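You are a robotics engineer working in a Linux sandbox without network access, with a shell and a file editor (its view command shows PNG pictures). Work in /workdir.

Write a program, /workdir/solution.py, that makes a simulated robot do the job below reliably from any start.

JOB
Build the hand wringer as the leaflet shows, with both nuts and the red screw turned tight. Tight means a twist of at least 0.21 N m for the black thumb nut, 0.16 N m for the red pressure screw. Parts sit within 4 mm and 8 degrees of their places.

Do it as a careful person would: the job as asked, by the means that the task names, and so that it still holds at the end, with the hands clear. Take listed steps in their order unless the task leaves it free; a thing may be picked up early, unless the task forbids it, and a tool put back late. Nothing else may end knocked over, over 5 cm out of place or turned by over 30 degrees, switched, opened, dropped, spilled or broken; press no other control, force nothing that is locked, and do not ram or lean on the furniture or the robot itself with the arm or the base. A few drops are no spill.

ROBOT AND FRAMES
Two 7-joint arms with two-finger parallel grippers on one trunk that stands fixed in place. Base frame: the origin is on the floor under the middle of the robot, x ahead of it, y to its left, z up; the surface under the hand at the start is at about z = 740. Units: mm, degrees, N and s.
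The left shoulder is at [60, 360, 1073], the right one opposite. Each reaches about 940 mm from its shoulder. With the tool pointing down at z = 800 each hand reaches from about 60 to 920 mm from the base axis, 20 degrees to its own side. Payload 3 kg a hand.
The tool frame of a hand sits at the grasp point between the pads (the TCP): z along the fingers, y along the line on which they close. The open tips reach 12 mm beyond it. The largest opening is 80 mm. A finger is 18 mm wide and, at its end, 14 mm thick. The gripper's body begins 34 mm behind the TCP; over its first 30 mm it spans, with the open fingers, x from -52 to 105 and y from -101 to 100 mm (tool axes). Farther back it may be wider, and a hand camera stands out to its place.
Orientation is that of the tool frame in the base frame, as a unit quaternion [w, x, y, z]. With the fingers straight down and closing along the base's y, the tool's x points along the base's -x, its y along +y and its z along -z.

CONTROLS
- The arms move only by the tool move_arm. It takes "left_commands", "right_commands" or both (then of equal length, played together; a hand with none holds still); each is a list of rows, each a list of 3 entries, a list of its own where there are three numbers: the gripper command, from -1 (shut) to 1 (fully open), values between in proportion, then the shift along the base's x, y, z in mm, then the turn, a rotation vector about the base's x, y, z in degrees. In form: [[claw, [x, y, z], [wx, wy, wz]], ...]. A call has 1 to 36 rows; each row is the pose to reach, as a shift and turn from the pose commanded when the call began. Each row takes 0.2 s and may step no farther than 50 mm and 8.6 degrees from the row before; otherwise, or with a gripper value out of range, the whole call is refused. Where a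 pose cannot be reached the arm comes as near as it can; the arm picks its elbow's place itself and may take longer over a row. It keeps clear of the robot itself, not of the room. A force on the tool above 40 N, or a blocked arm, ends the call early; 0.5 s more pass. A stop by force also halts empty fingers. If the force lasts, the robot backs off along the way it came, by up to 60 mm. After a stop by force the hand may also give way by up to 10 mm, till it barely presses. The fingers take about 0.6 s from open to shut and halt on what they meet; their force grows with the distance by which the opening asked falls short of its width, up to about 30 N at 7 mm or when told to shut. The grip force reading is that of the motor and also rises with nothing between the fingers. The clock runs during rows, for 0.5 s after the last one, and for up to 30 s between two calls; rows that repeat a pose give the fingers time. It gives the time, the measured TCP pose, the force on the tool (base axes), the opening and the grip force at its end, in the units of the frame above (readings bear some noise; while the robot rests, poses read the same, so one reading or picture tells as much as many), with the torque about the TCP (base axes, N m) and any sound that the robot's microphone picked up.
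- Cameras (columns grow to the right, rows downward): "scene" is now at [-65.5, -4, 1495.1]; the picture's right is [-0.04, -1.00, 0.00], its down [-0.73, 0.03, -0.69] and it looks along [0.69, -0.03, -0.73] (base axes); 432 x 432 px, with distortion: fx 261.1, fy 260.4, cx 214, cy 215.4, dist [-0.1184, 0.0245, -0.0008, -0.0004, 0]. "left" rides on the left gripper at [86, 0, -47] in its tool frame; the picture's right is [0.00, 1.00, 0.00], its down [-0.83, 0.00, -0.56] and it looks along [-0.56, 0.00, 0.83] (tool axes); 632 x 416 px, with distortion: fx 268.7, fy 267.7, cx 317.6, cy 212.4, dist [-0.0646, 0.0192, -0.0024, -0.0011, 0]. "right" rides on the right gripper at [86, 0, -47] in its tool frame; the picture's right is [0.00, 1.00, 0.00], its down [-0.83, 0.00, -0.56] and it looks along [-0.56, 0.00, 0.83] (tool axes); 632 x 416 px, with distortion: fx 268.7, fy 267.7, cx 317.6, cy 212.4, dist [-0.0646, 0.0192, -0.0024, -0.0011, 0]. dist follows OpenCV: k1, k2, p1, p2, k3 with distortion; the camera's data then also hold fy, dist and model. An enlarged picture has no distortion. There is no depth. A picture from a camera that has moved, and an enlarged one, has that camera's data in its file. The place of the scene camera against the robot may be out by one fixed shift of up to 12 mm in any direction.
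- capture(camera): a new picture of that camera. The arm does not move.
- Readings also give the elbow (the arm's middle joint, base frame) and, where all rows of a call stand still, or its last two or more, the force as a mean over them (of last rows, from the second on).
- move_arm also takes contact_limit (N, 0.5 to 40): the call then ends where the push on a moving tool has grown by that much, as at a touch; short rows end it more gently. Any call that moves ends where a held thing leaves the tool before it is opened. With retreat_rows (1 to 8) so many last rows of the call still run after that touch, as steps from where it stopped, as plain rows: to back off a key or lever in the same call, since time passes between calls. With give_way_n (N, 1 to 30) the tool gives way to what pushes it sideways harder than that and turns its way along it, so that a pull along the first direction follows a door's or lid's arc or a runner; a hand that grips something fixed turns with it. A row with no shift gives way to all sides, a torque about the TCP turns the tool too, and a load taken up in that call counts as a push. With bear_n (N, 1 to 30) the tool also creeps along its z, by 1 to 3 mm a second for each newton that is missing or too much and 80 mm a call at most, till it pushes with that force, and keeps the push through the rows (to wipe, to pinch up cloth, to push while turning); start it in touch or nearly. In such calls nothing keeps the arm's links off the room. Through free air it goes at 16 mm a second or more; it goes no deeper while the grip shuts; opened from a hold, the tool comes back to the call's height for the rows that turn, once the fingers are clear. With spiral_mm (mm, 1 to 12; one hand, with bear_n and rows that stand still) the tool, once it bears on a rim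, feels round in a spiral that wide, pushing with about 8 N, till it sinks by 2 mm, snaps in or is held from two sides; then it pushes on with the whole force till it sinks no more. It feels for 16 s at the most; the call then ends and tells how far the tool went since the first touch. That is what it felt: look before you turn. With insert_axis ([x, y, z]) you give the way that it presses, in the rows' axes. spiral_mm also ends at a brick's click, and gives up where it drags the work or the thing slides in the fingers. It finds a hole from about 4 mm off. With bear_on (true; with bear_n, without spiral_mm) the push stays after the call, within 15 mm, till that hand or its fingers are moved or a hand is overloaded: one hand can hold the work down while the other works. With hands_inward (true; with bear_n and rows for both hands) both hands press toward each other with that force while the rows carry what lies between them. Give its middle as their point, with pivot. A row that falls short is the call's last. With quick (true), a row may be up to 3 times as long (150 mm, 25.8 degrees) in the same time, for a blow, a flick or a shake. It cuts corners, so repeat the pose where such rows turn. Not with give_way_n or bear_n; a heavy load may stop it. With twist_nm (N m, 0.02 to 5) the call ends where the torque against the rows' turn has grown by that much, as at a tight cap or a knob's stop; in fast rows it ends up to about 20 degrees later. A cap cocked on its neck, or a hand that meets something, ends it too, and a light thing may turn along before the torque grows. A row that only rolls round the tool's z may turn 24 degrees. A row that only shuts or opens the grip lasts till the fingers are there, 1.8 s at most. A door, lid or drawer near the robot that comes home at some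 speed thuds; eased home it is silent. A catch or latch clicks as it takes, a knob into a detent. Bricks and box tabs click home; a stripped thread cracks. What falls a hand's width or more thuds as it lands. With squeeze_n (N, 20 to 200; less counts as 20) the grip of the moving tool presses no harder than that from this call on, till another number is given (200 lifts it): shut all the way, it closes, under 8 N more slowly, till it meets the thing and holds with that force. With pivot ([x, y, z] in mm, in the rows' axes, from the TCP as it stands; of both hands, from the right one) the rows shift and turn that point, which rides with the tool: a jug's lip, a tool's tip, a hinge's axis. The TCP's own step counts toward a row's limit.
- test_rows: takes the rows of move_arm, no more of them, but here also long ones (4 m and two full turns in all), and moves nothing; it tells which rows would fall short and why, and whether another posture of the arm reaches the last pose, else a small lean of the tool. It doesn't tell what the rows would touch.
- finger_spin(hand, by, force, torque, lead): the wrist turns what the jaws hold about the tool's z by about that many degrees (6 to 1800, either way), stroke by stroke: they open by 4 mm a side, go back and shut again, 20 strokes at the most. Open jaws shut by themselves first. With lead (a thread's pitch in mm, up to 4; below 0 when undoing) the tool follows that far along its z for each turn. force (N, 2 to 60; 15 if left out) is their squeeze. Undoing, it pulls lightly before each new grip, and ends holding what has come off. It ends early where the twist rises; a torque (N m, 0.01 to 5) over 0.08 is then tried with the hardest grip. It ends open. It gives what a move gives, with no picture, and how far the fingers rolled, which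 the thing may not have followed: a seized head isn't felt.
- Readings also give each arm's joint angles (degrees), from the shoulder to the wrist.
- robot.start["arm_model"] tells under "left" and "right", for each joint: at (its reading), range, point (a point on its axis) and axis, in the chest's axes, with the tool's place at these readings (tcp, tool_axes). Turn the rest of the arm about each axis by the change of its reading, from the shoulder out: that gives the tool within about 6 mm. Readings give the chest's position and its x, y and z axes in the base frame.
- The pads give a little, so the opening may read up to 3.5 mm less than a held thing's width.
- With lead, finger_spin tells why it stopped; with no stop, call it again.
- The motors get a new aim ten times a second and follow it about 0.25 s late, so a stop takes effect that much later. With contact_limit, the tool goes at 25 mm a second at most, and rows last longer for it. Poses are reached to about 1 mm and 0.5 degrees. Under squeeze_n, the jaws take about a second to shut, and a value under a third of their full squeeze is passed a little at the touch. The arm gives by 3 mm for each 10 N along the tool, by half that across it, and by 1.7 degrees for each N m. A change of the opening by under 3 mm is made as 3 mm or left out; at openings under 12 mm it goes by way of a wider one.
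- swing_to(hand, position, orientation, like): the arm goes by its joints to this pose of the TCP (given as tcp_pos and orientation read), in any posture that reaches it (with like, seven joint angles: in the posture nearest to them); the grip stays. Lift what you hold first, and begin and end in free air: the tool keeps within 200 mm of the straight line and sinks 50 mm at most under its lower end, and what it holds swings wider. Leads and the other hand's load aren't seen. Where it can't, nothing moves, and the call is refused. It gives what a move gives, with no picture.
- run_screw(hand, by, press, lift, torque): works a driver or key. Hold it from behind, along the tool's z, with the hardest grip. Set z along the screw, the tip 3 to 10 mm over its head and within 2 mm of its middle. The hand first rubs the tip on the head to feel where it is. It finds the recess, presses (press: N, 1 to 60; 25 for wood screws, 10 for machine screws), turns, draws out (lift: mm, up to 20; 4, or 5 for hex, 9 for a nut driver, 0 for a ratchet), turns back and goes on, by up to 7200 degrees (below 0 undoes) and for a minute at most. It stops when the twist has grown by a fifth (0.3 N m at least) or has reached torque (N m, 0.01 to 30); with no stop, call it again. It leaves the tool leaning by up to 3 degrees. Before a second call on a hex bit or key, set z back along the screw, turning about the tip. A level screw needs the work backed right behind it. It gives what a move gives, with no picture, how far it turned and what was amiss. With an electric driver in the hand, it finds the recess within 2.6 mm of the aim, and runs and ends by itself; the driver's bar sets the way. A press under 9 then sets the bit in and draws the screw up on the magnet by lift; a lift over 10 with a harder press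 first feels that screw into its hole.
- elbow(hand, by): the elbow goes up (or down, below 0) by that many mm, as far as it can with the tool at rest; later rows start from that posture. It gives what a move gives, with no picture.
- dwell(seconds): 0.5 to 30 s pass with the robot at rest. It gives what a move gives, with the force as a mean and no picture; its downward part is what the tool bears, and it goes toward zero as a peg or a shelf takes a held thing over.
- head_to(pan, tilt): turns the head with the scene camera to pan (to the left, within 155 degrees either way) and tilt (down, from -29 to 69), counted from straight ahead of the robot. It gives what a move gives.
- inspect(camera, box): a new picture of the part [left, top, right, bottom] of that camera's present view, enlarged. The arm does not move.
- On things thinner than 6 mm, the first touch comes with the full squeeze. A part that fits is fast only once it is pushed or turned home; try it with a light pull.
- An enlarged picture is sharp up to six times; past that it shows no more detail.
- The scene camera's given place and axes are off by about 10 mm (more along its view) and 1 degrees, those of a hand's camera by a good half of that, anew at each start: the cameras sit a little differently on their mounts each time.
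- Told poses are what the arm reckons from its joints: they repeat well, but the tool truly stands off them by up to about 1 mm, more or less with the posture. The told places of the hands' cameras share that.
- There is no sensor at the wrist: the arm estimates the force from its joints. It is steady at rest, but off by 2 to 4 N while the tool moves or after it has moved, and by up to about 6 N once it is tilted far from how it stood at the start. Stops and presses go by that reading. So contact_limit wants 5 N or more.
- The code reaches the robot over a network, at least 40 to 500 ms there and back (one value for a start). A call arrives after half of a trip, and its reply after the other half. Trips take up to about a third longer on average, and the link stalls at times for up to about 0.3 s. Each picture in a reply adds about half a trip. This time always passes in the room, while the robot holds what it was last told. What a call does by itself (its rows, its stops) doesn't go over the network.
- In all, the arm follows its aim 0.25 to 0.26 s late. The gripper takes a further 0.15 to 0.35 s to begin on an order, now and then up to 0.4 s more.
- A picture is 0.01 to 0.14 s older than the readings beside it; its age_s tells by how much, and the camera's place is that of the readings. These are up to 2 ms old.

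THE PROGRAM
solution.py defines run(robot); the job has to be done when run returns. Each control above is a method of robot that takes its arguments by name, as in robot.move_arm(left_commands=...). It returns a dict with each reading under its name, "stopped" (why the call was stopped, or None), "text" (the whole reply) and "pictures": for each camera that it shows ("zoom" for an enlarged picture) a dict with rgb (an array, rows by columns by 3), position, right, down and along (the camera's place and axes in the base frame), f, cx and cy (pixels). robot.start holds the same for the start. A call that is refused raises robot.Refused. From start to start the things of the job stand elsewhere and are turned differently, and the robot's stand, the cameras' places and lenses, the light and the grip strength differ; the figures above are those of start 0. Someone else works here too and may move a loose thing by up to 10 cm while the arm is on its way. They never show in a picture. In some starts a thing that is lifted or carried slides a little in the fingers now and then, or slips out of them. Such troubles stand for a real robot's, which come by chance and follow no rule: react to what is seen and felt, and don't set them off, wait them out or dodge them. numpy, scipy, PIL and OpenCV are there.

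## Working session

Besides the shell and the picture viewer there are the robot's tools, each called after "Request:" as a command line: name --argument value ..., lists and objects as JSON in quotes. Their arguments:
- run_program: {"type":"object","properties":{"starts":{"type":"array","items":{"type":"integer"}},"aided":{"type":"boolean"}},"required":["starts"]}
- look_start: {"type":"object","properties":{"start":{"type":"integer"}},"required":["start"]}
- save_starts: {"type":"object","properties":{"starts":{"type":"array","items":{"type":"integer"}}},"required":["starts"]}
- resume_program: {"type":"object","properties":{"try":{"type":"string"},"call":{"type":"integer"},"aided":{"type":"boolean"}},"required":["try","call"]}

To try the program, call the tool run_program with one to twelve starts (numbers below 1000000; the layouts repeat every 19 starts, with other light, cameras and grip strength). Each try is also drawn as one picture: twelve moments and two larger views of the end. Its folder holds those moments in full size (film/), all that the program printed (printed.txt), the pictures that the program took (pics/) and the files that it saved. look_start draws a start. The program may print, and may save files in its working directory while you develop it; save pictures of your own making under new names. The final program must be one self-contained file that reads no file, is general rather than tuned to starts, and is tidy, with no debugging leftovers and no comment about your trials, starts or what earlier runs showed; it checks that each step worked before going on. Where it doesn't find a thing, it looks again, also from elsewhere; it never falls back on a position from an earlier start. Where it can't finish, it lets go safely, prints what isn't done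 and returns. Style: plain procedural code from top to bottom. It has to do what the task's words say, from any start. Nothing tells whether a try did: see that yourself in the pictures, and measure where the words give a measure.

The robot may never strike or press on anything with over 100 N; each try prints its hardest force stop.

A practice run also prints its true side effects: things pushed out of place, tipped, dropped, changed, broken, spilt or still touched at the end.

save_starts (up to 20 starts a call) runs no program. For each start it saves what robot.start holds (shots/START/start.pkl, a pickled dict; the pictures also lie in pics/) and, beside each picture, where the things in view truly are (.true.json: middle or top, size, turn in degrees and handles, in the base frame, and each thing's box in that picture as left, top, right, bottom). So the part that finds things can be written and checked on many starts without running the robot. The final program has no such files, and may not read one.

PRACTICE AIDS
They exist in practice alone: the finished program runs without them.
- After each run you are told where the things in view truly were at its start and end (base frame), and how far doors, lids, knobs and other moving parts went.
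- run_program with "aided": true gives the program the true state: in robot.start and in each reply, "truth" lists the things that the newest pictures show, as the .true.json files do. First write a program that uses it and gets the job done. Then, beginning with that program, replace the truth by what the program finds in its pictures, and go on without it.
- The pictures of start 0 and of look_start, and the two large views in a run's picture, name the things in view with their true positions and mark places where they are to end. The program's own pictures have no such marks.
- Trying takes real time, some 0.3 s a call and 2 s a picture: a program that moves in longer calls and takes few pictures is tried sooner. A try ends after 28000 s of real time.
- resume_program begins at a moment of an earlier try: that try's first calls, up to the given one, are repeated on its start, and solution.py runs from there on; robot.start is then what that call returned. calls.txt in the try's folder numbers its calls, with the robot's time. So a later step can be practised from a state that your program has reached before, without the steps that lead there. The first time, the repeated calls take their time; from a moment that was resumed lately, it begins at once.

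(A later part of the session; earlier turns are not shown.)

Request:
run_program --starts '[501,502,503,504,512,513,514,515,516,517,518,519]'

```text
start 501: the program ran to its end; ended at 2275 s after 1079 calls; force stops 0; side effects: none; picture: runs/053_start501/film.png
truly, at the start (base frame, mm): drip gutter middle [475.0, -385.0, 761.0], turned 0.0 degrees; crank roller middle [394.0, 28.0, 765.0], turned -90.0 degrees; plain roller middle [475.0, 276.0, 770.0], turned 0.0 degrees; bearing block middle [650.0, 450.0, 764.0], turned -90.0 degrees; red spring middle [650.0, 330.0, 761.0], turned -90.0 degrees; apron board middle [470.0, 365.0, 759.0], turned 0.0 degrees; bearing block middle [650.0, 390.0, 764.0], turned -90.0 degrees; red spring middle [650.0, 275.0, 761.0], turned -90.0 degrees; apron board middle [470.0, 447.0, 759.0], turned 0.0 degrees; black pressure beam middle [475.0, -210.0, 761.0], turned 0.0 degrees; green top bar middle [475.0, -292.0, 766.0], turned 0.0 degrees; black thumb nut middle [667.0, -216.0, 756.0], turned 8.0 degrees; black thumb nut middle [660.0, -162.0, 756.0], turned 169.0 degrees; red pressure screw middle [628.0, -409.0, 769.0], turned 87.0 degrees; wringer leaflet middle [802.0, -298.0, 873.0], turned -89.0 degrees; wringer frame middle [565.0, 50.0, 860.0], turned -90.0 degrees
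truly, at the end (base frame, mm): drip gutter middle [566.0, 51.0, 772.0], turned 90.0 degrees; crank roller middle [565.0, 12.0, 805.0], turned -90.0 degrees; plain roller middle [564.0, 50.0, 869.0], turned 90.0 degrees; bearing block middle [565.0, -78.0, 889.0], turned -90.0 degrees; red spring middle [565.0, 178.0, 906.0], turned 83.0 degrees; apron board middle [627.0, 49.0, 838.0], turned -90.0 degrees; bearing block middle [565.0, 178.0, 889.0], turned 90.0 degrees; red spring middle [565.0, -78.0, 906.0], turned -98.0 degrees; apron board middle [504.0, 51.0, 838.0], turned -90.0 degrees; black pressure beam middle [565.0, 51.0, 925.0], turned 90.0 degrees; green top bar middle [566.0, 50.0, 956.0], turned 90.0 degrees; black thumb nut middle [543.0, -78.0, 968.0], turned -176.0 degrees; black thumb nut middle [588.0, 178.0, 968.0], turned 109.0 degrees; red pressure screw middle [566.0, 50.0, 964.0], turned 31.0 degrees; screw holder middle [645.0, -380.0, 769.0], turned -90.0 degrees
The wringer is built.

start 502: the program ran to its end; ended at 1825 s after 822 calls; force stops 1, the hardest at 40 N; side effects: none; picture: runs/053_start502/film.png
truly, at the start (base frame, mm): drip gutter middle [425.0, -335.0, 761.0], turned 0.0 degrees; crank roller middle [344.0, 78.0, 765.0], turned -90.0 degrees; plain roller middle [425.0, 326.0, 770.0], turned 0.0 degrees; bearing block middle [614.0, 530.0, 764.0], turned 88.0 degrees; red spring middle [600.0, 380.0, 761.0], turned -90.0 degrees; apron board middle [420.0, 415.0, 759.0], turned 0.0 degrees; bearing block middle [600.0, 440.0, 764.0], turned -90.0 degrees; red spring middle [600.0, 325.0, 761.0], turned -90.0 degrees; apron board middle [420.0, 497.0, 759.0], turned 0.0 degrees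; black pressure beam middle [425.0, -160.0, 761.0], turned 0.0 degrees; green top bar middle [425.0, -242.0, 766.0], turned 0.0 degrees; black thumb nut middle [600.0, -180.0, 756.0], turned -90.0 degrees; black thumb nut middle [600.0, -240.0, 756.0], turned -90.0 degrees; red pressure screw middle [587.0, -388.0, 769.0], turned -65.0 degrees; wringer leaflet middle [783.0, -207.0, 873.0], turned -80.0 degrees; screw holder middle [595.0, -330.0, 769.0], turned -90.0 degrees
truly, at the end (base frame, mm): drip gutter middle [515.0, 99.0, 772.0], turned 90.0 degrees; crank roller middle [516.0, 63.0, 805.0], turned -90.0 degrees; plain roller middle [516.0, 99.0, 869.0], turned 90.0 degrees; bearing block middle [516.0, 228.0, 890.0], turned -90.0 degrees; red spring middle [516.0, 228.0, 907.0], turned 63.0 degrees; apron board middle [453.0, 100.0, 838.0], turned -90.0 degrees; bearing block middle [516.0, -28.0, 890.0], turned -90.0 degrees; red spring middle [516.0, -28.0, 907.0], turned -145.0 degrees; apron board middle [577.0, 100.0, 838.0], turned -90.0 degrees; black pressure beam middle [514.0, 100.0, 925.0], turned 90.0 degrees; green top bar middle [515.0, 99.0, 956.0], turned 90.0 degrees; black thumb nut middle [537.0, 228.0, 968.0], turned -32.0 degrees; black thumb nut middle [492.0, -28.0, 968.0], turned -47.0 degrees; red pressure screw middle [515.0, 99.0, 964.0], turned 0.0 degrees; screw holder middle [595.0, -330.0, 769.0], turned -90.0 degrees
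The wringer is built.

start 503: the program ran to its end; ended at 2623 s after 1408 calls; force stops 0; side effects: none; picture: runs/053_start503/film.png
truly, at the start (base frame, mm): drip gutter middle [475.0, -385.0, 761.0], turned 0.0 degrees; crank roller middle [394.0, 28.0, 765.0], turned -90.0 degrees; plain roller middle [475.0, 276.0, 770.0], turned 0.0 degrees; bearing block middle [650.0, 450.0, 764.0], turned -90.0 degrees; red spring middle [623.0, 536.0, 750.0], turned -4.0 degrees; apron board middle [470.0, 365.0, 759.0], turned 0.0 degrees; bearing block middle [650.0, 390.0, 764.0], turned -90.0 degrees; red spring middle [650.0, 275.0, 761.0], turned -90.0 degrees; apron board middle [470.0, 447.0, 759.0], turned 0.0 degrees; black pressure beam middle [475.0, -210.0, 761.0], turned 0.0 degrees; green top bar middle [475.0, -292.0, 766.0], turned 0.0 degrees; black thumb nut middle [659.0, -156.0, 756.0], turned 89.0 degrees; black thumb nut middle [650.0, -290.0, 756.0], turned -90.0 degrees; red pressure screw middle [645.0, -380.0, 784.0], turned -90.0 degrees; screw holder middle [645.0, -380.0, 769.0], turned -90.0 degrees; wringer leaflet middle [854.0, -288.0, 873.0], turned -92.0 degrees
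truly, at the end (base frame, mm): drip gutter middle [565.0, 50.0, 772.0], turned 90.0 degrees; crank roller middle [566.0, 12.0, 805.0], turned -90.0 degrees; plain roller middle [566.0, 50.0, 869.0], turned 90.0 degrees; bearing block middle [566.0, 178.0, 890.0], turned 90.0 degrees; red spring middle [566.0, 178.0, 907.0], turned -43.0 degrees; apron board middle [503.0, 50.0, 838.0], turned -90.0 degrees; bearing block middle [566.0, -78.0, 890.0], turned -90.0 degrees; red spring middle [566.0, -77.0, 907.0], turned -107.0 degrees; apron board middle [627.0, 50.0, 838.0], turned -90.0 degrees; black pressure beam middle [564.0, 51.0, 925.0], turned 90.0 degrees; green top bar middle [566.0, 49.0, 956.0], turned 90.0 degrees; black thumb nut middle [588.0, 178.0, 968.0], turned -130.0 degrees; black thumb nut middle [543.0, -78.0, 968.0], turned 69.0 degrees; red pressure screw middle [566.0, 49.0, 964.0], turned -16.0 degrees; screw holder middle [645.0, -380.0, 769.0], turned -90.0 degrees
The wringer is built.

start 504: the program ran to its end; ended at 2201 s after 868 calls; force stops 0; side effects: none; picture: runs/053_start504/film.png
truly, at the start (base frame, mm): drip gutter middle [475.0, -485.0, 761.0], turned 0.0 degrees; crank roller middle [394.0, -72.0, 765.0], turned -90.0 degrees; plain roller middle [475.0, 176.0, 770.0], turned 0.0 degrees; bearing block middle [653.0, 376.0, 764.0], turned -77.0 degrees; red spring middle [650.0, 230.0, 761.0], turned -90.0 degrees; apron board middle [470.0, 265.0, 759.0], turned 0.0 degrees; bearing block middle [650.0, 290.0, 764.0], turned -90.0 degrees; red spring middle [650.0, 175.0, 761.0], turned -90.0 degrees; apron board middle [470.0, 347.0, 759.0], turned 0.0 degrees; black pressure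 beam middle [422.0, -307.0, 761.0], turned 174.0 degrees; green top bar middle [475.0, -392.0, 766.0], turned 0.0 degrees; black thumb nut middle [657.0, -392.0, 756.0], turned -34.0 degrees; black thumb nut middle [655.0, -283.0, 756.0], turned 93.0 degrees; red pressure screw middle [645.0, -480.0, 784.0], turned -90.0 degrees; wringer leaflet middle [843.0, -354.0, 873.0], turned -94.0 degrees; screw holder middle [645.0, -480.0, 769.0], turned -90.0 degrees
truly, at the end (base frame, mm): drip gutter middle [564.0, -49.0, 772.0], turned 90.0 degrees; crank roller middle [565.0, -88.0, 805.0], turned -90.0 degrees; plain roller middle [566.0, -49.0, 869.0], turned 90.0 degrees; bearing block middle [565.0, 78.0, 890.0], turned 90.0 degrees; red spring middle [566.0, -178.0, 906.0], turned -66.0 degrees; apron board middle [503.0, -50.0, 838.0], turned -90.0 degrees; bearing block middle [566.0, -178.0, 889.0], turned -90.0 degrees; red spring middle [566.0, 78.0, 907.0], turned 113.0 degrees; apron board middle [627.0, -49.0, 838.0], turned -90.0 degrees; black pressure beam middle [564.0, -49.0, 925.0], turned -90.0 degrees; green top bar middle [565.0, -50.0, 956.0], turned 90.0 degrees; black thumb nut middle [542.0, -178.0, 968.0], turned 3.0 degrees; black thumb nut middle [588.0, 78.0, 968.0], turned -46.0 degrees; red pressure screw middle [565.0, -50.0, 964.0], turned -15.0 degrees; screw holder middle [645.0, -480.0, 769.0], turned -90.0 degrees
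The wringer is built.

start 512: the program ran to its end; ended at 2304 s after 1066 calls; force stops 0; side effects: none; picture: runs/053_start512/film.png
truly, at the start (base frame, mm): drip gutter middle [475.0, -385.0, 761.0], turned 0.0 degrees; crank roller middle [394.0, 28.0, 765.0], turned -90.0 degrees; plain roller middle [475.0, 276.0, 770.0], turned 0.0 degrees; bearing block middle [671.0, 468.0, 764.0], turned 43.0 degrees; red spring middle [650.0, 330.0, 761.0], turned -90.0 degrees; apron board middle [470.0, 365.0, 759.0], turned 0.0 degrees; bearing block middle [650.0, 390.0, 764.0], turned -90.0 degrees; red spring middle [650.0, 275.0, 761.0], turned -90.0 degrees; apron board middle [470.0, 447.0, 759.0], turned 0.0 degrees; black pressure beam middle [409.0, -214.0, 761.0], turned 177.0 degrees; green top bar middle [475.0, -292.0, 766.0], turned 0.0 degrees; black thumb nut middle [650.0, -230.0, 756.0], turned -90.0 degrees; black thumb nut middle [648.0, -181.0, 756.0], turned -28.0 degrees; red pressure screw middle [639.0, -424.0, 773.0], turned 90.0 degrees; wringer frame middle [565.0, 50.0, 860.0], turned -90.0 degrees; blue work board middle [500.0, 30.0, 747.0], turned -90.0 degrees
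truly, at the end (base frame, mm): drip gutter middle [564.0, 50.0, 772.0], turned 90.0 degrees; crank roller middle [566.0, 12.0, 805.0], turned -90.0 degrees; plain roller middle [565.0, 50.0, 869.0], turned 90.0 degrees; bearing block middle [566.0, 178.0, 890.0], turned -90.0 degrees; red spring middle [565.0, -78.0, 906.0], turned -89.0 degrees; apron board middle [503.0, 50.0, 838.0], turned -90.0 degrees; bearing block middle [565.0, -78.0, 889.0], turned -90.0 degrees; red spring middle [567.0, 178.0, 907.0], turned 164.0 degrees; apron board middle [626.0, 49.0, 838.0], turned -90.0 degrees; black pressure beam middle [564.0, 50.0, 925.0], turned -90.0 degrees; green top bar middle [564.0, 50.0, 956.0], turned 90.0 degrees; black thumb nut middle [588.0, 178.0, 968.0], turned 160.0 degrees; black thumb nut middle [542.0, -78.0, 968.0], turned 158.0 degrees; red pressure screw middle [484.0, -297.0, 780.0], turned -22.0 degrees; screw holder middle [645.0, -378.0, 769.0], turned -90.0 degrees
Stopped: the pressure screw would not go into its place
Not done: pressure screw, turning the crank straight down

start 513: the program ran to its end; ended at 1606 s after 787 calls; force stops 0; side effects: none; picture: runs/053_start513/film.png
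truly, at the start (base frame, mm): drip gutter middle [425.0, -435.0, 761.0], turned 0.0 degrees; crank roller middle [344.0, -22.0, 765.0], turned -90.0 degrees; plain roller middle [425.0, 226.0, 770.0], turned 0.0 degrees; bearing block middle [602.0, 416.0, 764.0], turned 47.0 degrees; red spring middle [600.0, 280.0, 761.0], turned -90.0 degrees; apron board middle [420.0, 315.0, 759.0], turned 0.0 degrees; bearing block middle [600.0, 340.0, 764.0], turned -90.0 degrees; red spring middle [600.0, 225.0, 761.0], turned -90.0 degrees; apron board middle [420.0, 397.0, 759.0], turned 0.0 degrees; black pressure beam middle [425.0, -260.0, 761.0], turned 0.0 degrees; green top bar middle [425.0, -342.0, 766.0], turned 0.0 degrees; black thumb nut middle [602.0, -244.0, 756.0], turned 22.0 degrees; black thumb nut middle [600.0, -340.0, 756.0], turned -90.0 degrees; red pressure screw middle [595.0, -430.0, 784.0], turned -90.0 degrees; screw holder middle [595.0, -430.0, 769.0], turned -90.0 degrees; wringer leaflet middle [812.0, -352.0, 873.0], turned -90.0 degrees
truly, at the end (base frame, mm): drip gutter middle [515.0, 1.0, 772.0], turned 90.0 degrees; crank roller middle [516.0, -38.0, 805.0], turned -90.0 degrees; plain roller middle [516.0, -1.0, 869.0], turned -90.0 degrees; bearing block middle [514.0, 128.0, 890.0], turned -90.0 degrees; red spring middle [514.0, 128.0, 907.0], turned 99.0 degrees; apron board middle [576.0, 1.0, 838.0], turned -90.0 degrees; bearing block middle [514.0, -128.0, 890.0], turned -90.0 degrees; red spring middle [513.0, -127.0, 907.0], turned 37.0 degrees; apron board middle [453.0, 0.0, 838.0], turned -90.0 degrees; black pressure beam middle [514.0, 1.0, 925.0], turned 90.0 degrees; green top bar middle [515.0, 0.0, 956.0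], turned 90.0 degrees; black thumb nut middle [492.0, -128.0, 968.0], turned 91.0 degrees; black thumb nut middle [537.0, 128.0, 968.0], turned 73.0 degrees; red pressure screw middle [515.0, 0.0, 964.0], turned -60.0 degrees; screw holder middle [595.0, -430.0, 769.0], turned -90.0 degrees
The wringer is built.

start 514: the program ran to its end; ended at 2067 s after 924 calls; force stops 1, the hardest at 40 N; side effects: none; picture: runs/053_start514/film.png
truly, at the start (base frame, mm): drip gutter middle [425.0, -435.0, 761.0], turned 0.0 degrees; crank roller middle [344.0, -22.0, 765.0], turned -90.0 degrees; plain roller middle [425.0, 226.0, 770.0], turned 0.0 degrees; bearing block middle [650.0, 445.0, 758.0], turned 3.0 degrees; red spring middle [600.0, 280.0, 761.0], turned -90.0 degrees; apron board middle [420.0, 315.0, 759.0], turned 0.0 degrees; bearing block middle [600.0, 340.0, 764.0], turned -90.0 degrees; red spring middle [600.0, 225.0, 761.0], turned -90.0 degrees; apron board middle [420.0, 397.0, 759.0], turned 0.0 degrees; black pressure beam middle [425.0, -260.0, 761.0], turned 0.0 degrees; green top bar middle [425.0, -342.0, 766.0], turned 0.0 degrees; black thumb nut middle [600.0, -280.0, 756.0], turned -90.0 degrees; black thumb nut middle [611.0, -211.0, 756.0], turned -98.0 degrees; red pressure screw middle [595.0, -430.0, 784.0], turned -90.0 degrees; wringer leaflet middle [781.0, -371.0, 873.0], turned -85.0 degrees; screw holder middle [595.0, -430.0, 769.0], turned -90.0 degrees
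truly, at the end (base frame, mm): drip gutter middle [515.0, -1.0, 772.0], turned 90.0 degrees; crank roller middle [516.0, -38.0, 805.0], turned -90.0 degrees; plain roller middle [514.0, 0.0, 869.0], turned -90.0 degrees; bearing block middle [515.0, 128.0, 890.0], turned -90.0 degrees; red spring middle [514.0, -128.0, 907.0], turned -71.0 degrees; apron board middle [576.0, 1.0, 838.0], turned -90.0 degrees; bearing block middle [515.0, -128.0, 890.0], turned -90.0 degrees; red spring middle [516.0, 128.0, 907.0], turned -141.0 degrees; apron board middle [452.0, 0.0, 838.0], turned -90.0 degrees; black pressure beam middle [516.0, 0.0, 925.0], turned 90.0 degrees; green top bar middle [515.0, 0.0, 956.0], turned 90.0 degrees; black thumb nut middle [492.0, -128.0, 968.0], turned 85.0 degrees; black thumb nut middle [538.0, 128.0, 968.0], turned 132.0 degrees; red pressure screw middle [515.0, 0.0, 964.0], turned -16.0 degrees; screw holder middle [595.0, -430.0, 769.0], turned -90.0 degrees
The wringer is built.

start 515: the program ran to its end; ended at 1797 s after 870 calls; force stops 1, the hardest at 49 N; side effects: none; picture: runs/053_start515/film.png
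truly, at the start (base frame, mm): drip gutter middle [425.0, -485.0, 761.0], turned 0.0 degrees; crank roller middle [344.0, -72.0, 765.0], turned -90.0 degrees; plain roller middle [425.0, 176.0, 770.0], turned 0.0 degrees; bearing block middle [600.0, 350.0, 764.0], turned -90.0 degrees; red spring middle [600.0, 230.0, 761.0], turned -90.0 degrees; apron board middle [420.0, 265.0, 759.0], turned 0.0 degrees; bearing block middle [600.0, 290.0, 764.0], turned -90.0 degrees; red spring middle [600.0, 175.0, 761.0], turned -90.0 degrees; apron board middle [420.0, 347.0, 759.0], turned 0.0 degrees; black pressure beam middle [425.0, -310.0, 761.0], turned 0.0 degrees; green top bar middle [425.0, -392.0, 766.0], turned 0.0 degrees; black thumb nut middle [600.0, -330.0, 756.0], turned -90.0 degrees; black thumb nut middle [615.0, -423.0, 756.0], turned -128.0 degrees; red pressure screw middle [595.0, -480.0, 784.0], turned -90.0 degrees; wringer frame middle [515.0, -50.0, 860.0], turned -90.0 degrees; screw holder middle [595.0, -480.0, 769.0], turned -90.0 degrees
truly, at the end (base frame, mm): drip gutter middle [514.0, -49.0, 772.0], turned -90.0 degrees; crank roller middle [515.0, -87.0, 805.0], turned -90.0 degrees; plain roller middle [514.0, -50.0, 869.0], turned 90.0 degrees; bearing block middle [515.0, -179.0, 890.0], turned -90.0 degrees; red spring middle [516.0, -179.0, 907.0], turned -72.0 degrees; apron board middle [576.0, -51.0, 838.0], turned -90.0 degrees; bearing block middle [516.0, 78.0, 890.0], turned 90.0 degrees; red spring middle [515.0, 78.0, 907.0], turned -118.0 degrees; apron board middle [452.0, -49.0, 838.0], turned -90.0 degrees; black pressure beam middle [515.0, -50.0, 925.0], turned 90.0 degrees; green top bar middle [515.0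, -51.0, 956.0], turned -90.0 degrees; black thumb nut middle [537.0, 78.0, 968.0], turned -24.0 degrees; black thumb nut middle [492.0, -178.0, 968.0], turned -67.0 degrees; red pressure screw middle [515.0, -51.0, 964.0], turned -28.0 degrees; screw holder middle [595.0, -480.0, 769.0], turned -90.0 degrees
LEANT 130
LEANT 133
LEANT 134
The wringer is built.

start 516: the program ran to its end; ended at 1870 s after 866 calls; force stops 0; side effects: none; picture: runs/053_start516/film.png
truly, at the start (base frame, mm): drip gutter middle [525.0, -435.0, 761.0], turned 0.0 degrees; crank roller middle [444.0, -22.0, 765.0], turned -90.0 degrees; plain roller middle [525.0, 226.0, 770.0], turned 0.0 degrees; bearing block middle [700.0, 400.0, 764.0], turned -90.0 degrees; red spring middle [700.0, 280.0, 761.0], turned -90.0 degrees; apron board middle [520.0, 315.0, 759.0], turned 0.0 degrees; bearing block middle [700.0, 340.0, 764.0], turned -90.0 degrees; red spring middle [700.0, 225.0, 761.0], turned -90.0 degrees; apron board middle [520.0, 397.0, 759.0], turned 0.0 degrees; black pressure beam middle [525.0, -260.0, 761.0], turned 0.0 degrees; green top bar middle [525.0, -342.0, 766.0], turned 0.0 degrees; black thumb nut middle [702.0, -206.0, 756.0], turned -15.0 degrees; black thumb nut middle [700.0, -340.0, 756.0], turned -90.0 degrees; red pressure screw middle [695.0, -430.0, 784.0], turned -90.0 degrees; screw holder middle [695.0, -430.0, 769.0], turned -90.0 degrees; wringer frame middle [615.0, 0.0, 860.0], turned -90.0 degrees
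truly, at the end (base frame, mm): drip gutter middle [615.0, 0.0, 772.0], turned 90.0 degrees; crank roller middle [616.0, -38.0, 805.0], turned -90.0 degrees; plain roller middle [614.0, -1.0, 869.0], turned 90.0 degrees; bearing block middle [616.0, 128.0, 890.0], turned 90.0 degrees; red spring middle [615.0, -128.0, 907.0], turned -79.0 degrees; apron board middle [552.0, 0.0, 838.0], turned -90.0 degrees; bearing block middle [616.0, -128.0, 890.0], turned -90.0 degrees; red spring middle [616.0, 128.0, 907.0], turned 61.0 degrees; apron board middle [676.0, -1.0, 838.0], turned -90.0 degrees; black pressure beam middle [615.0, 1.0, 925.0], turned 90.0 degrees; green top bar middle [616.0, -1.0, 956.0], turned 90.0 degrees; black thumb nut middle [592.0, -128.0, 968.0], turned 122.0 degrees; black thumb nut middle [637.0, 128.0, 968.0], turned -29.0 degrees; red pressure screw middle [616.0, -1.0, 964.0], turned -28.0 degrees; screw holder middle [695.0, -430.0, 769.0], turned -90.0 degrees
The wringer is built.

start 517: the program ran to its end; ended at 1968 s after 857 calls; force stops 0; side effects: none; picture: runs/053_start517/film.png
truly, at the start (base frame, mm): drip gutter middle [380.0, -481.0, 761.0], turned 177.0 degrees; crank roller middle [394.0, -72.0, 765.0], turned -90.0 degrees; plain roller middle [475.0, 176.0, 770.0], turned 0.0 degrees; bearing block middle [650.0, 350.0, 764.0], turned -90.0 degrees; red spring middle [650.0, 230.0, 761.0], turned -90.0 degrees; apron board middle [470.0, 265.0, 759.0], turned 0.0 degrees; bearing block middle [650.0, 290.0, 764.0], turned -90.0 degrees; red spring middle [650.0, 175.0, 761.0], turned -90.0 degrees; apron board middle [470.0, 347.0, 759.0], turned 0.0 degrees; black pressure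 beam middle [475.0, -310.0, 761.0], turned 0.0 degrees; green top bar middle [475.0, -392.0, 766.0], turned 0.0 degrees; black thumb nut middle [651.0, -285.0, 756.0], turned -55.0 degrees; black thumb nut middle [650.0, -390.0, 756.0], turned -90.0 degrees; red pressure screw middle [658.0, -512.0, 780.0], turned -146.0 degrees; wringer frame middle [565.0, -50.0, 860.0], turned -90.0 degrees; screw holder middle [645.0, -480.0, 769.0], turned -90.0 degrees
truly, at the end (base frame, mm): drip gutter middle [564.0, -50.0, 772.0], turned -90.0 degrees; crank roller middle [565.0, -88.0, 805.0], turned -90.0 degrees; plain roller middle [566.0, -50.0, 869.0], turned 90.0 degrees; bearing block middle [564.0, -178.0, 889.0], turned -90.0 degrees; red spring middle [564.0, -178.0, 906.0], turned -74.0 degrees; apron board middle [502.0, -50.0, 838.0], turned -90.0 degrees; bearing block middle [564.0, 78.0, 889.0], turned 90.0 degrees; red spring middle [564.0, 78.0, 906.0], turned -144.0 degrees; apron board middle [626.0, -50.0, 838.0], turned -90.0 degrees; black pressure beam middle [564.0, -50.0, 925.0], turned 90.0 degrees; green top bar middle [565.0, -50.0, 956.0], turned 90.0 degrees; black thumb nut middle [587.0, 78.0, 968.0], turned -170.0 degrees; black thumb nut middle [542.0, -178.0, 968.0], turned -62.0 degrees; red pressure screw middle [565.0, -50.0, 964.0], turned -75.0 degrees; screw holder middle [645.0, -480.0, 769.0], turned -90.0 degrees
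The wringer is built.

start 518: the program ran to its end; ended at 2143 s after 939 calls; force stops 0; side effects: none; picture: runs/053_start518/film.png
truly, at the start (base frame, mm): drip gutter middle [425.0, -435.0, 761.0], turned 0.0 degrees; crank roller middle [344.0, -22.0, 765.0], turned -90.0 degrees; plain roller middle [425.0, 226.0, 770.0], turned 0.0 degrees; bearing block middle [600.0, 400.0, 764.0], turned -90.0 degrees; red spring middle [600.0, 280.0, 761.0], turned -90.0 degrees; apron board middle [420.0, 315.0, 759.0], turned 0.0 degrees; bearing block middle [600.0, 340.0, 764.0], turned -90.0 degrees; red spring middle [600.0, 225.0, 761.0], turned -90.0 degrees; apron board middle [420.0, 397.0, 759.0], turned 0.0 degrees; black pressure beam middle [425.0, -260.0, 761.0], turned 0.0 degrees; green top bar middle [425.0, -342.0, 766.0], turned 0.0 degrees; black thumb nut middle [598.0, -246.0, 756.0], turned 92.0 degrees; black thumb nut middle [600.0, -340.0, 756.0], turned -90.0 degrees; red pressure screw middle [582.0, -486.0, 775.0], turned -175.0 degrees; screw holder middle [595.0, -430.0, 769.0], turned -90.0 degrees; wringer frame middle [515.0, 0.0, 860.0], turned -90.0 degrees
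truly, at the end (base frame, mm): drip gutter middle [514.0, 0.0, 772.0], turned 90.0 degrees; crank roller middle [515.0, -37.0, 805.0], turned -90.0 degrees; plain roller middle [514.0, -1.0, 869.0], turned 90.0 degrees; bearing block middle [514.0, 128.0, 889.0], turned 90.0 degrees; red spring middle [515.0, -127.0, 906.0], turned -78.0 degrees; apron board middle [453.0, 0.0, 838.0], turned -90.0 degrees; bearing block middle [515.0, -127.0, 889.0], turned -90.0 degrees; red spring middle [515.0, 128.0, 906.0], turned -144.0 degrees; apron board middle [576.0, 0.0, 838.0], turned -90.0 degrees; black pressure beam middle [515.0, 0.0, 925.0], turned 90.0 degrees; green top bar middle [515.0, 0.0, 956.0], turned 90.0 degrees; black thumb nut middle [537.0, 128.0, 968.0], turned -14.0 degrees; black thumb nut middle [492.0, -128.0, 968.0], turned -61.0 degrees; red pressure screw middle [515.0, 0.0, 964.0], turned -47.0 degrees; screw holder middle [595.0, -429.0, 769.0], turned -89.0 degrees
The wringer is built.

start 519: the program ran to its end; ended at 2097 s after 964 calls; force stops 0; side effects: none; picture: runs/053_start519/film.png
truly, at the start (base frame, mm): drip gutter middle [525.0, -435.0, 761.0], turned 0.0 degrees; crank roller middle [444.0, -22.0, 765.0], turned -90.0 degrees; plain roller middle [525.0, 226.0, 770.0], turned 0.0 degrees; bearing block middle [727.0, 428.0, 764.0], turned 92.0 degrees; red spring middle [700.0, 280.0, 761.0], turned -90.0 degrees; apron board middle [520.0, 315.0, 759.0], turned 0.0 degrees; bearing block middle [700.0, 340.0, 764.0], turned -90.0 degrees; red spring middle [700.0, 225.0, 761.0], turned -90.0 degrees; apron board middle [520.0, 397.0, 759.0], turned 0.0 degrees; black pressure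 beam middle [525.0, -260.0, 761.0], turned 0.0 degrees; green top bar middle [525.0, -342.0, 766.0], turned 0.0 degrees; black thumb nut middle [695.0, -259.0, 756.0], turned 88.0 degrees; black thumb nut middle [705.0, -370.0, 756.0], turned -14.0 degrees; red pressure screw middle [674.0, -492.0, 769.0], turned -106.0 degrees; screw holder middle [695.0, -430.0, 769.0], turned -90.0 degrees; wringer frame middle [615.0, 0.0, 860.0], turned -90.0 degrees
truly, at the end (base frame, mm): drip gutter middle [615.0, 1.0, 772.0], turned 90.0 degrees; crank roller middle [615.0, -38.0, 805.0], turned -90.0 degrees; plain roller middle [614.0, 0.0, 869.0], turned 90.0 degrees; bearing block middle [616.0, 128.0, 890.0], turned -90.0 degrees; red spring middle [617.0, -127.0, 906.0], turned 154.0 degrees; apron board middle [552.0, 1.0, 838.0], turned -90.0 degrees; bearing block middle [616.0, -128.0, 890.0], turned -90.0 degrees; red spring middle [617.0, 127.0, 906.0], turned 72.0 degrees; apron board middle [677.0, -1.0, 838.0], turned -90.0 degrees; black pressure beam middle [615.0, 0.0, 925.0], turned 90.0 degrees; green top bar middle [614.0, 0.0, 956.0], turned 90.0 degrees; black thumb nut middle [637.0, 128.0, 968.0], turned -45.0 degrees; black thumb nut middle [592.0, -128.0, 968.0], turned 21.0 degrees; red pressure screw middle [614.0, 0.0, 964.0], turned -38.0 degrees; screw holder middle [695.0, -430.0, 769.0], turned -90.0 degrees
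The wringer is built.
```

```bash
cd /workdir; rm -rf dev/src_053; cp -r src dev/src_053; for s in 502 514 515; do echo "== $s"; grep -B5 -A4 -E "passed its limit|LEANT" runs/053_start$s/log.txt | grep -v elbow | cut -c1-330; done
```

```text
== 502
 395.0 #208 DONE apron board [1.1 0.7]
 407.5 #215 look plain roller True [-89.8 225.8  21.6  -0.1  -0.   89.9] 0.87 1.1
 407.5 #215 plan plain roller left 5.3 w 42 56 pick [-119.8  225.4   24.5   -0.1  -15.6  179.2] put [  0.5 -30.  122.8  -7.8   7.8 -89.8] 0.3
 420.5 #220     move_arm left [397.0, 324.6, 772.4] F [0.3, 2.2, 0.8] o 41.3  stopped in row 1 (left hand): the force on the tool passed its limit at 40 N (the readings are from after the stop); the commanded pose is now the mea
 420.5 #220 grasp True 41.3 [-88.9 225.1  21.6  -0.1  -0.   89.9] 0.93
 430.2 #225   measure True [   1.    -2.6  243.6   -0.1   -0.2 -179.9] tool in part [-0.3 27.3  4.8 -8.  -7.8 90. ] 0.73 0.3
 433.4 #228   measure True [  -1.2    0.2  212.1   -0.1   -0.2 -179.8] tool in part [-0.7 27.3  5.7 -8.1 -7.8 90. ] 0.72 0.3
 435.2 #231   measure True [   0.6    0.1  213.5   -0.2    0.2 -179.9] tool in part [-0.6 27.8  5.5 -8.1 -7.8 90. ] 0.72 0.3
== 514
 248.5 #119   measure True [ -0.1   0.4 212.6  -0.4  78.5   0.2] tool in part [ -5.2   0.4   0.8 -63.7 -64.1  72.9] 0.79 0.3
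 250.4 #122   measure True [ -0.3   0.5 213.   -0.   78.4  -0.2] tool in part [ -4.9   0.1   1.  -63.6 -64.2  73. ] 0.79 0.3
 259.1 #127   measure True [ -0.2   0.6 139.5   0.1  78.4  -0.1] tool in part [ -3.9  -0.5   0.7 -63.6 -64.   73. ] 0.76 0.3
 261.1 #130   measure True [ -0.    0.7 137.9   0.1  78.5  -0. ] tool in part [ -3.9  -0.6   0.7 -63.6 -64.   72.9] 0.77 0.3
 263.0 #133   measure True [  0.1  -0.3 137.   -0.2  78.5   0.4] tool in part [ -3.9  -0.6   0.7 -63.7 -64.1  72.9] 0.78 0.3
 271.0 #136     move_arm right [514.1, 0.1, 829.5] F [-0.3, 0.1, -2.1] o 41.6  stopped in row 1 (right hand): the force on the tool passed its limit at 40 N (the readings are from after the stop); the commanded pose is now the me
 271.0 #138   measure True [-0.2 -1.  77.1 -0.2 78.7 -0.2] tool in part [ -4.4   0.3   0.6 -63.8 -64.3  72.8] 0.85 0.3
 271.0 #138 insert True 41.6
 285.5 #146 look crank roller True [-0.8 -0.4 77.3 -0.1  1.3  0. ] 0.65 3.1
== 515
 167.2 #81 stock 5.0 [('drip gutt', [-90.0, -434.0, 1.0]), ('crank rol', [-150.0, 14.0, 21.0]), ('apron boa', [-96.0, 396.0, 6.0]), ('apron boa', [-96.0, 314.0, 7.0]), ('plain rol', [-90.0, 225.0, 21.0]), ('bearing b', [85.0, 338.0, 1.0]), ('bearing b', [85.0, 401.0, 0.0]), ('red sprin', [84.0, 225.0, 0.0]), ('red sprin', [84.0,
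 182.3 #87 look drip gutter True [ -89.6 -434.3   -0.5   -0.9   -0.3  -89.7] 0.89 1.0
 182.3 #87 plan drip gutter right 0.6 w 56 70 pick [ -89.5 -434.    19.5   -0.8    0.4    0.2] put [-0.   0.  31.2  0.  -0.  90. ] 0.2
 191.6 #91     move_arm right [424.9, -484.4, 767.4] F [0.4, 1.2, -0.3] o 55.8  stopped in row 1 (right hand): the force on the tool passed its limit at 49 N (the readings are from after the stop); the commanded pose is now the me
 191.6 #91 grasp True 55.8 [ -89.5 -434.9   -0.5   -0.9   -0.3  -89.8] 0.9
 192.3 #92     move_arm right [424.4, -484.7, 776.1] F [0.5, 0.4, -0.4] o 55.6  stopped in row 2 (right hand): the held thing left the tool; the commanded pose is now the measured one
 193.5 #93     move_arm right [424.3, -484.7, 774.8] F [-0.3, 0.7, -0.3] o 55.6  stopped in row 3 (right hand): the force on the tool changed by as much as was asked; the commanded pose now lies on the row's line, as far along as t
 193.5 #93 LIFT FAILED
--
 246.6 #119   measure True [ 0.4  1.2 57.  -0.9 -0.   0.2] tool in part [-0.1 -1.6 20.8  0.7 -0.4 89.7] 0.81 0.3
 248.9 #122   measure True [ 0.5 -0.7 28.8  0.  -0.  -0.2] tool in part [-0.1 -1.  21.   0.8 -0.4 89.6] 0.85 0.3
 250.1 #125   measure True [-0.6  0.4 28.6  0.1 -0.   0.2] tool in part [ 0.2 -1.1 20.8  0.8 -0.3 89.6] 0.8 0.4
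 251.4 #128   measure True [ 0.5  0.6 28.2  0.1 -0.1 -0.3] tool in part [ 0.2 -1.2 20.6  0.9 -0.2 89.6] 0.81 0.3
 254.5 #130 LEANT move_arm ['the right wrist leant on something, up to 5 N']
 254.5 #132   measure True [-0.   0.9 10.6  0.2  0.1 -0.2] tool in part [ 0.  -0.8 20.8  0.8 -0.3 89.6] 0.83 0.3
 254.5 #132 insert True 55.8
 256.1 #133 LEANT move_arm ['the right wrist leant on something, up to 11 N']
 258.2 #134 LEANT move_arm ['the right wrist leant on something, up to 13 N']
 272.3 #142 look drip gutter True [ 0.   1.8 12.2  0.1 -1.6 -0.3] 0.77 1.3
 272.3 #142 DONE drip gutter [1.9 1.7]
```

```bash
cd /workdir; awk '/DONE thumb nut/{c++} c>=2' runs/053_start512/log.txt | grep -v "elbow\|stock" | cut -c1-200 | head -120
```

```text
1594.2 #795 DONE thumb nut [0.7 0.1]
1603.5 #800 find crank True [ -0.2  -1.2  78.1  -0.3 -10.9  -0. ] 2.8
1603.5 #800 plan crank roller right 19.4 w 17.6 31.6 pick [  10.7 -198.9   29.2   30.1  -16.2   85.2] put [   1.2 -198.9   28.    37.8   -7.8   81.6] 0.3
1616.0 #805 grasp True 17.7 [ -1.   -1.9  78.1  -0.2 -10.9   0.4] 0.64
1630.1 #813 find crank True [-0.4 -1.3 78.1 -0.3 -8.5 -0. ] 2.6
1630.1 #813 plan crank roller right 20.5 w 17.6 31.6 pick [   8.4 -199.    29.    31.8  -14.3   84.4] put [   1.  -199.    28.2   37.8   -7.7   81.6] 0.3
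1645.8 #820 grasp True 17.7 [-1.  -2.3 78.1 -0.3 -8.5  0.3] 0.6
1659.3 #828 find crank True [-0.2 -1.2 78.2 -0.3 -3.7 -0.1] 2.8
1659.3 #828   crank -3.7 frame [564.53  50.7    0.02]
1669.2 #833 look pressure screw True [  41.7 -475.    25.4  -12.2   89.3  -11.5] 0.72 2.3
1669.2 #833 plan pressure screw None 0.8
1669.2 #833 plan pressure screw right 23.6 w 16 68 pick [  96.6 -474.6   43.4    0.    -0.2  -89.6] put [-101.7 -314.5   37.7    6.4  -23.7 -148.4] 1.0
1687.8 #840 grasp True 17.4 [  41.7 -474.3   25.4  -12.1   89.3  -11.6] 0.64
1705.0 #847   measure True [-119.8 -275.5   39.3   39.1   53.2  -46.3] tool in part [-20.8   1.3  57.6  57.3 -70.5 -78.6] 0.54 1.1
1712.8 #850 put down
1721.5 #855 look pressure screw True [-127.8 -277.3    4.3   17.4   76.2  -73.3] 0.77 2.1
1721.5 #855 plan pressure screw right 5.0 w 39 53 pick [ -97.2 -322.1   23.7   20.3   38.4  -53. ] put [  1.5  -0.8 248.1  42.7  -5.8 159.8] 2.6
1738.3 #860 grasp True 38.6 [-128.  -277.3    4.3   17.3   76.2  -73.2] 0.68
1740.8 #861     move_arm right [467.3, -271.7, 822.5] F [-2.9, -0.5, 0.7] o 21.2  stopped in row 11 (right hand): the held thing left the tool; the commanded pose is now the measured one
1740.8 #861 LIFT FAILED
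1796.3 #886 look pressure screw True [ -80.9 -347.6   64.6   35.   176.4   -0.1] 0.91 1.3
1796.3 #886 plan pressure screw None 0.5
1796.3 #886 plan pressure screw None 0.5
1796.3 #886 plan pressure screw None 2.1
1796.3 #886 plan pressure screw None 2.3
1796.3 #886 plan pressure screw None 2.1
1796.3 #886 plan pressure screw None 2.1
1814.1 #891 look pressure screw True [ -80.7 -347.4   64.    34.8  176.5   -0.1] 0.93 1.3
1814.1 #891 plan pressure screw None 0.6
1814.1 #891 plan pressure screw None 0.6
1814.1 #891 plan pressure screw None 2.2
1814.1 #891 plan pressure screw None 1.9
1814.1 #891 plan pressure screw None 2.0
1814.1 #891 plan pressure screw None 2.0
1831.0 #896 look pressure screw True [ -80.8 -347.5   64.2   35.   176.4   -0.1] 0.93 1.3
1831.0 #896 plan pressure screw None 0.6
1831.0 #896 plan pressure screw None 0.5
1831.0 #896 plan pressure screw None 1.9
1831.0 #896 plan pressure screw None 1.9
1831.0 #896 plan pressure screw None 2.0
1831.0 #896 plan pressure screw None 2.0
1891.3 #918 look pressure screw True [ -80.9 -347.8   64.5  135.3 -118.7    0.2] 0.92 1.3
1891.3 #918 AFRESH
1899.0 #923 look pressure screw True [ -80.8 -347.5   64.1  135.4 -118.6    0.2] 0.94 1.3
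1899.0 #923 plan pressure screw None 0.6
1899.0 #923 plan pressure screw None 0.6
1899.0 #923 plan pressure screw None 2.0
1899.0 #923 plan pressure screw None 1.9
1899.0 #923 plan pressure screw None 1.9
1899.0 #923 plan pressure screw None 2.2
1915.8 #928 look pressure screw True [ -80.8 -347.4   64.2  135.5 -118.4    0.2] 0.93 1.2
1915.8 #928 plan pressure screw None 0.5
1915.8 #928 plan pressure screw None 0.5
1915.8 #928 plan pressure screw None 1.9
1915.8 #928 plan pressure screw None 1.8
1915.8 #928 plan pressure screw None 2.0
1915.8 #928 plan pressure screw None 2.0
1932.4 #933 look pressure screw True [ -80.9 -347.6   64.2  135.6 -118.4    0.2] 0.94 1.3
1932.4 #933 plan pressure screw None 0.5
1932.4 #933 plan pressure screw None 0.6
1932.4 #933 plan pressure screw None 2.0
1932.4 #933 plan pressure screw None 2.1
1932.4 #933 plan pressure screw None 2.0
1932.4 #933 plan pressure screw None 2.1
1949.3 #938 look pressure screw True [ -81.  -347.6   64.1  135.6 -118.3    0.2] 0.93 1.2
1949.3 #938 plan pressure screw None 0.5
1949.3 #938 plan pressure screw None 0.5
1949.3 #938 plan pressure screw None 1.9
1949.3 #938 plan pressure screw None 1.9
1949.3 #938 plan pressure screw None 1.9
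1949.3 #938 plan pressure screw None 1.9
2010.2 #961 look pressure screw True [ -80.8 -347.6   64.2  118.4  135.4   -0. ] 0.92 1.3
2010.2 #961 AFRESH
2017.6 #966 look pressure screw True [ -80.8 -347.6   64.3  118.2  135.5   -0. ] 0.93 1.2
2017.6 #966 plan pressure screw None 0.5
2017.6 #966 plan pressure screw None 0.5
2017.6 #966 plan pressure screw None 2.1
2017.6 #966 plan pressure screw None 2.0
2017.6 #966 plan pressure screw None 2.0
2017.6 #966 plan pressure screw None 2.0
2034.3 #971 look pressure screw True [ -80.9 -347.5   64.3  118.4  135.4   -0. ] 0.93 1.2
2034.3 #971 plan pressure screw None 0.5
2034.3 #971 plan pressure screw None 0.5
2034.3 #971 plan pressure screw None 1.9
2034.3 #971 plan pressure screw None 2.0
2034.3 #971 plan pressure screw None 2.0
2034.3 #971 plan pressure screw None 2.1
2050.9 #976 look pressure screw True [ -81.1 -347.6   64.4  118.3  135.4   -0. ] 0.93 1.2
2050.9 #976 plan pressure screw None 0.5
2050.9 #976 plan pressure screw None 0.5
2050.9 #976 plan pressure screw None 1.9
2050.9 #976 plan pressure screw None 1.9
2050.9 #976 plan pressure screw None 2.0
2050.9 #976 plan pressure screw None 2.2
2067.7 #981 look pressure screw True [ -80.7 -347.5   64.   118.2  135.6   -0. ] 0.94 1.2
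2067.7 #981 plan pressure screw None 0.5
2067.7 #981 plan pressure screw None 0.5
2067.7 #981 plan pressure screw None 2.0
2067.7 #981 plan pressure screw None 1.9
2067.7 #981 plan pressure screw None 2.0
2067.7 #981 plan pressure screw None 2.0
2127.5 #1003 look pressure screw True [ -80.7 -347.5   64.4   34.8  176.5   -0.1] 0.91 1.1
2127.5 #1003 AFRESH
2135.0 #1008 look pressure screw True [ -81.  -347.7   64.4   34.9  176.5   -0.1] 0.93 1.2
2135.0 #1008 plan pressure screw None 0.5
2135.0 #1008 plan pressure screw None 0.5
2135.0 #1008 plan pressure screw None 1.8
2135.0 #1008 plan pressure screw None 1.8
2135.0 #1008 plan pressure screw None 1.8
2135.0 #1008 plan pressure screw None 1.8
2150.7 #1013 look pressure screw True [ -80.8 -347.6   64.6   34.8  176.5   -0.1] 0.93 1.2
2150.7 #1013 plan pressure screw None 0.5
2150.7 #1013 plan pressure screw None 0.5
2150.7 #1013 plan pressure screw None 1.9
2150.7 #1013 plan pressure screw None 1.9
2150.7 #1013 plan pressure screw None 1.9
2150.7 #1013 plan pressure screw None 1.9
2166.9 #1018 look pressure screw True [ -80.9 -347.3   64.3   34.9  176.5   -0.1] 0.93 1.3
2166.9 #1018 plan pressure screw None 0.6
2166.9 #1018 plan pressure screw None 0.5
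```

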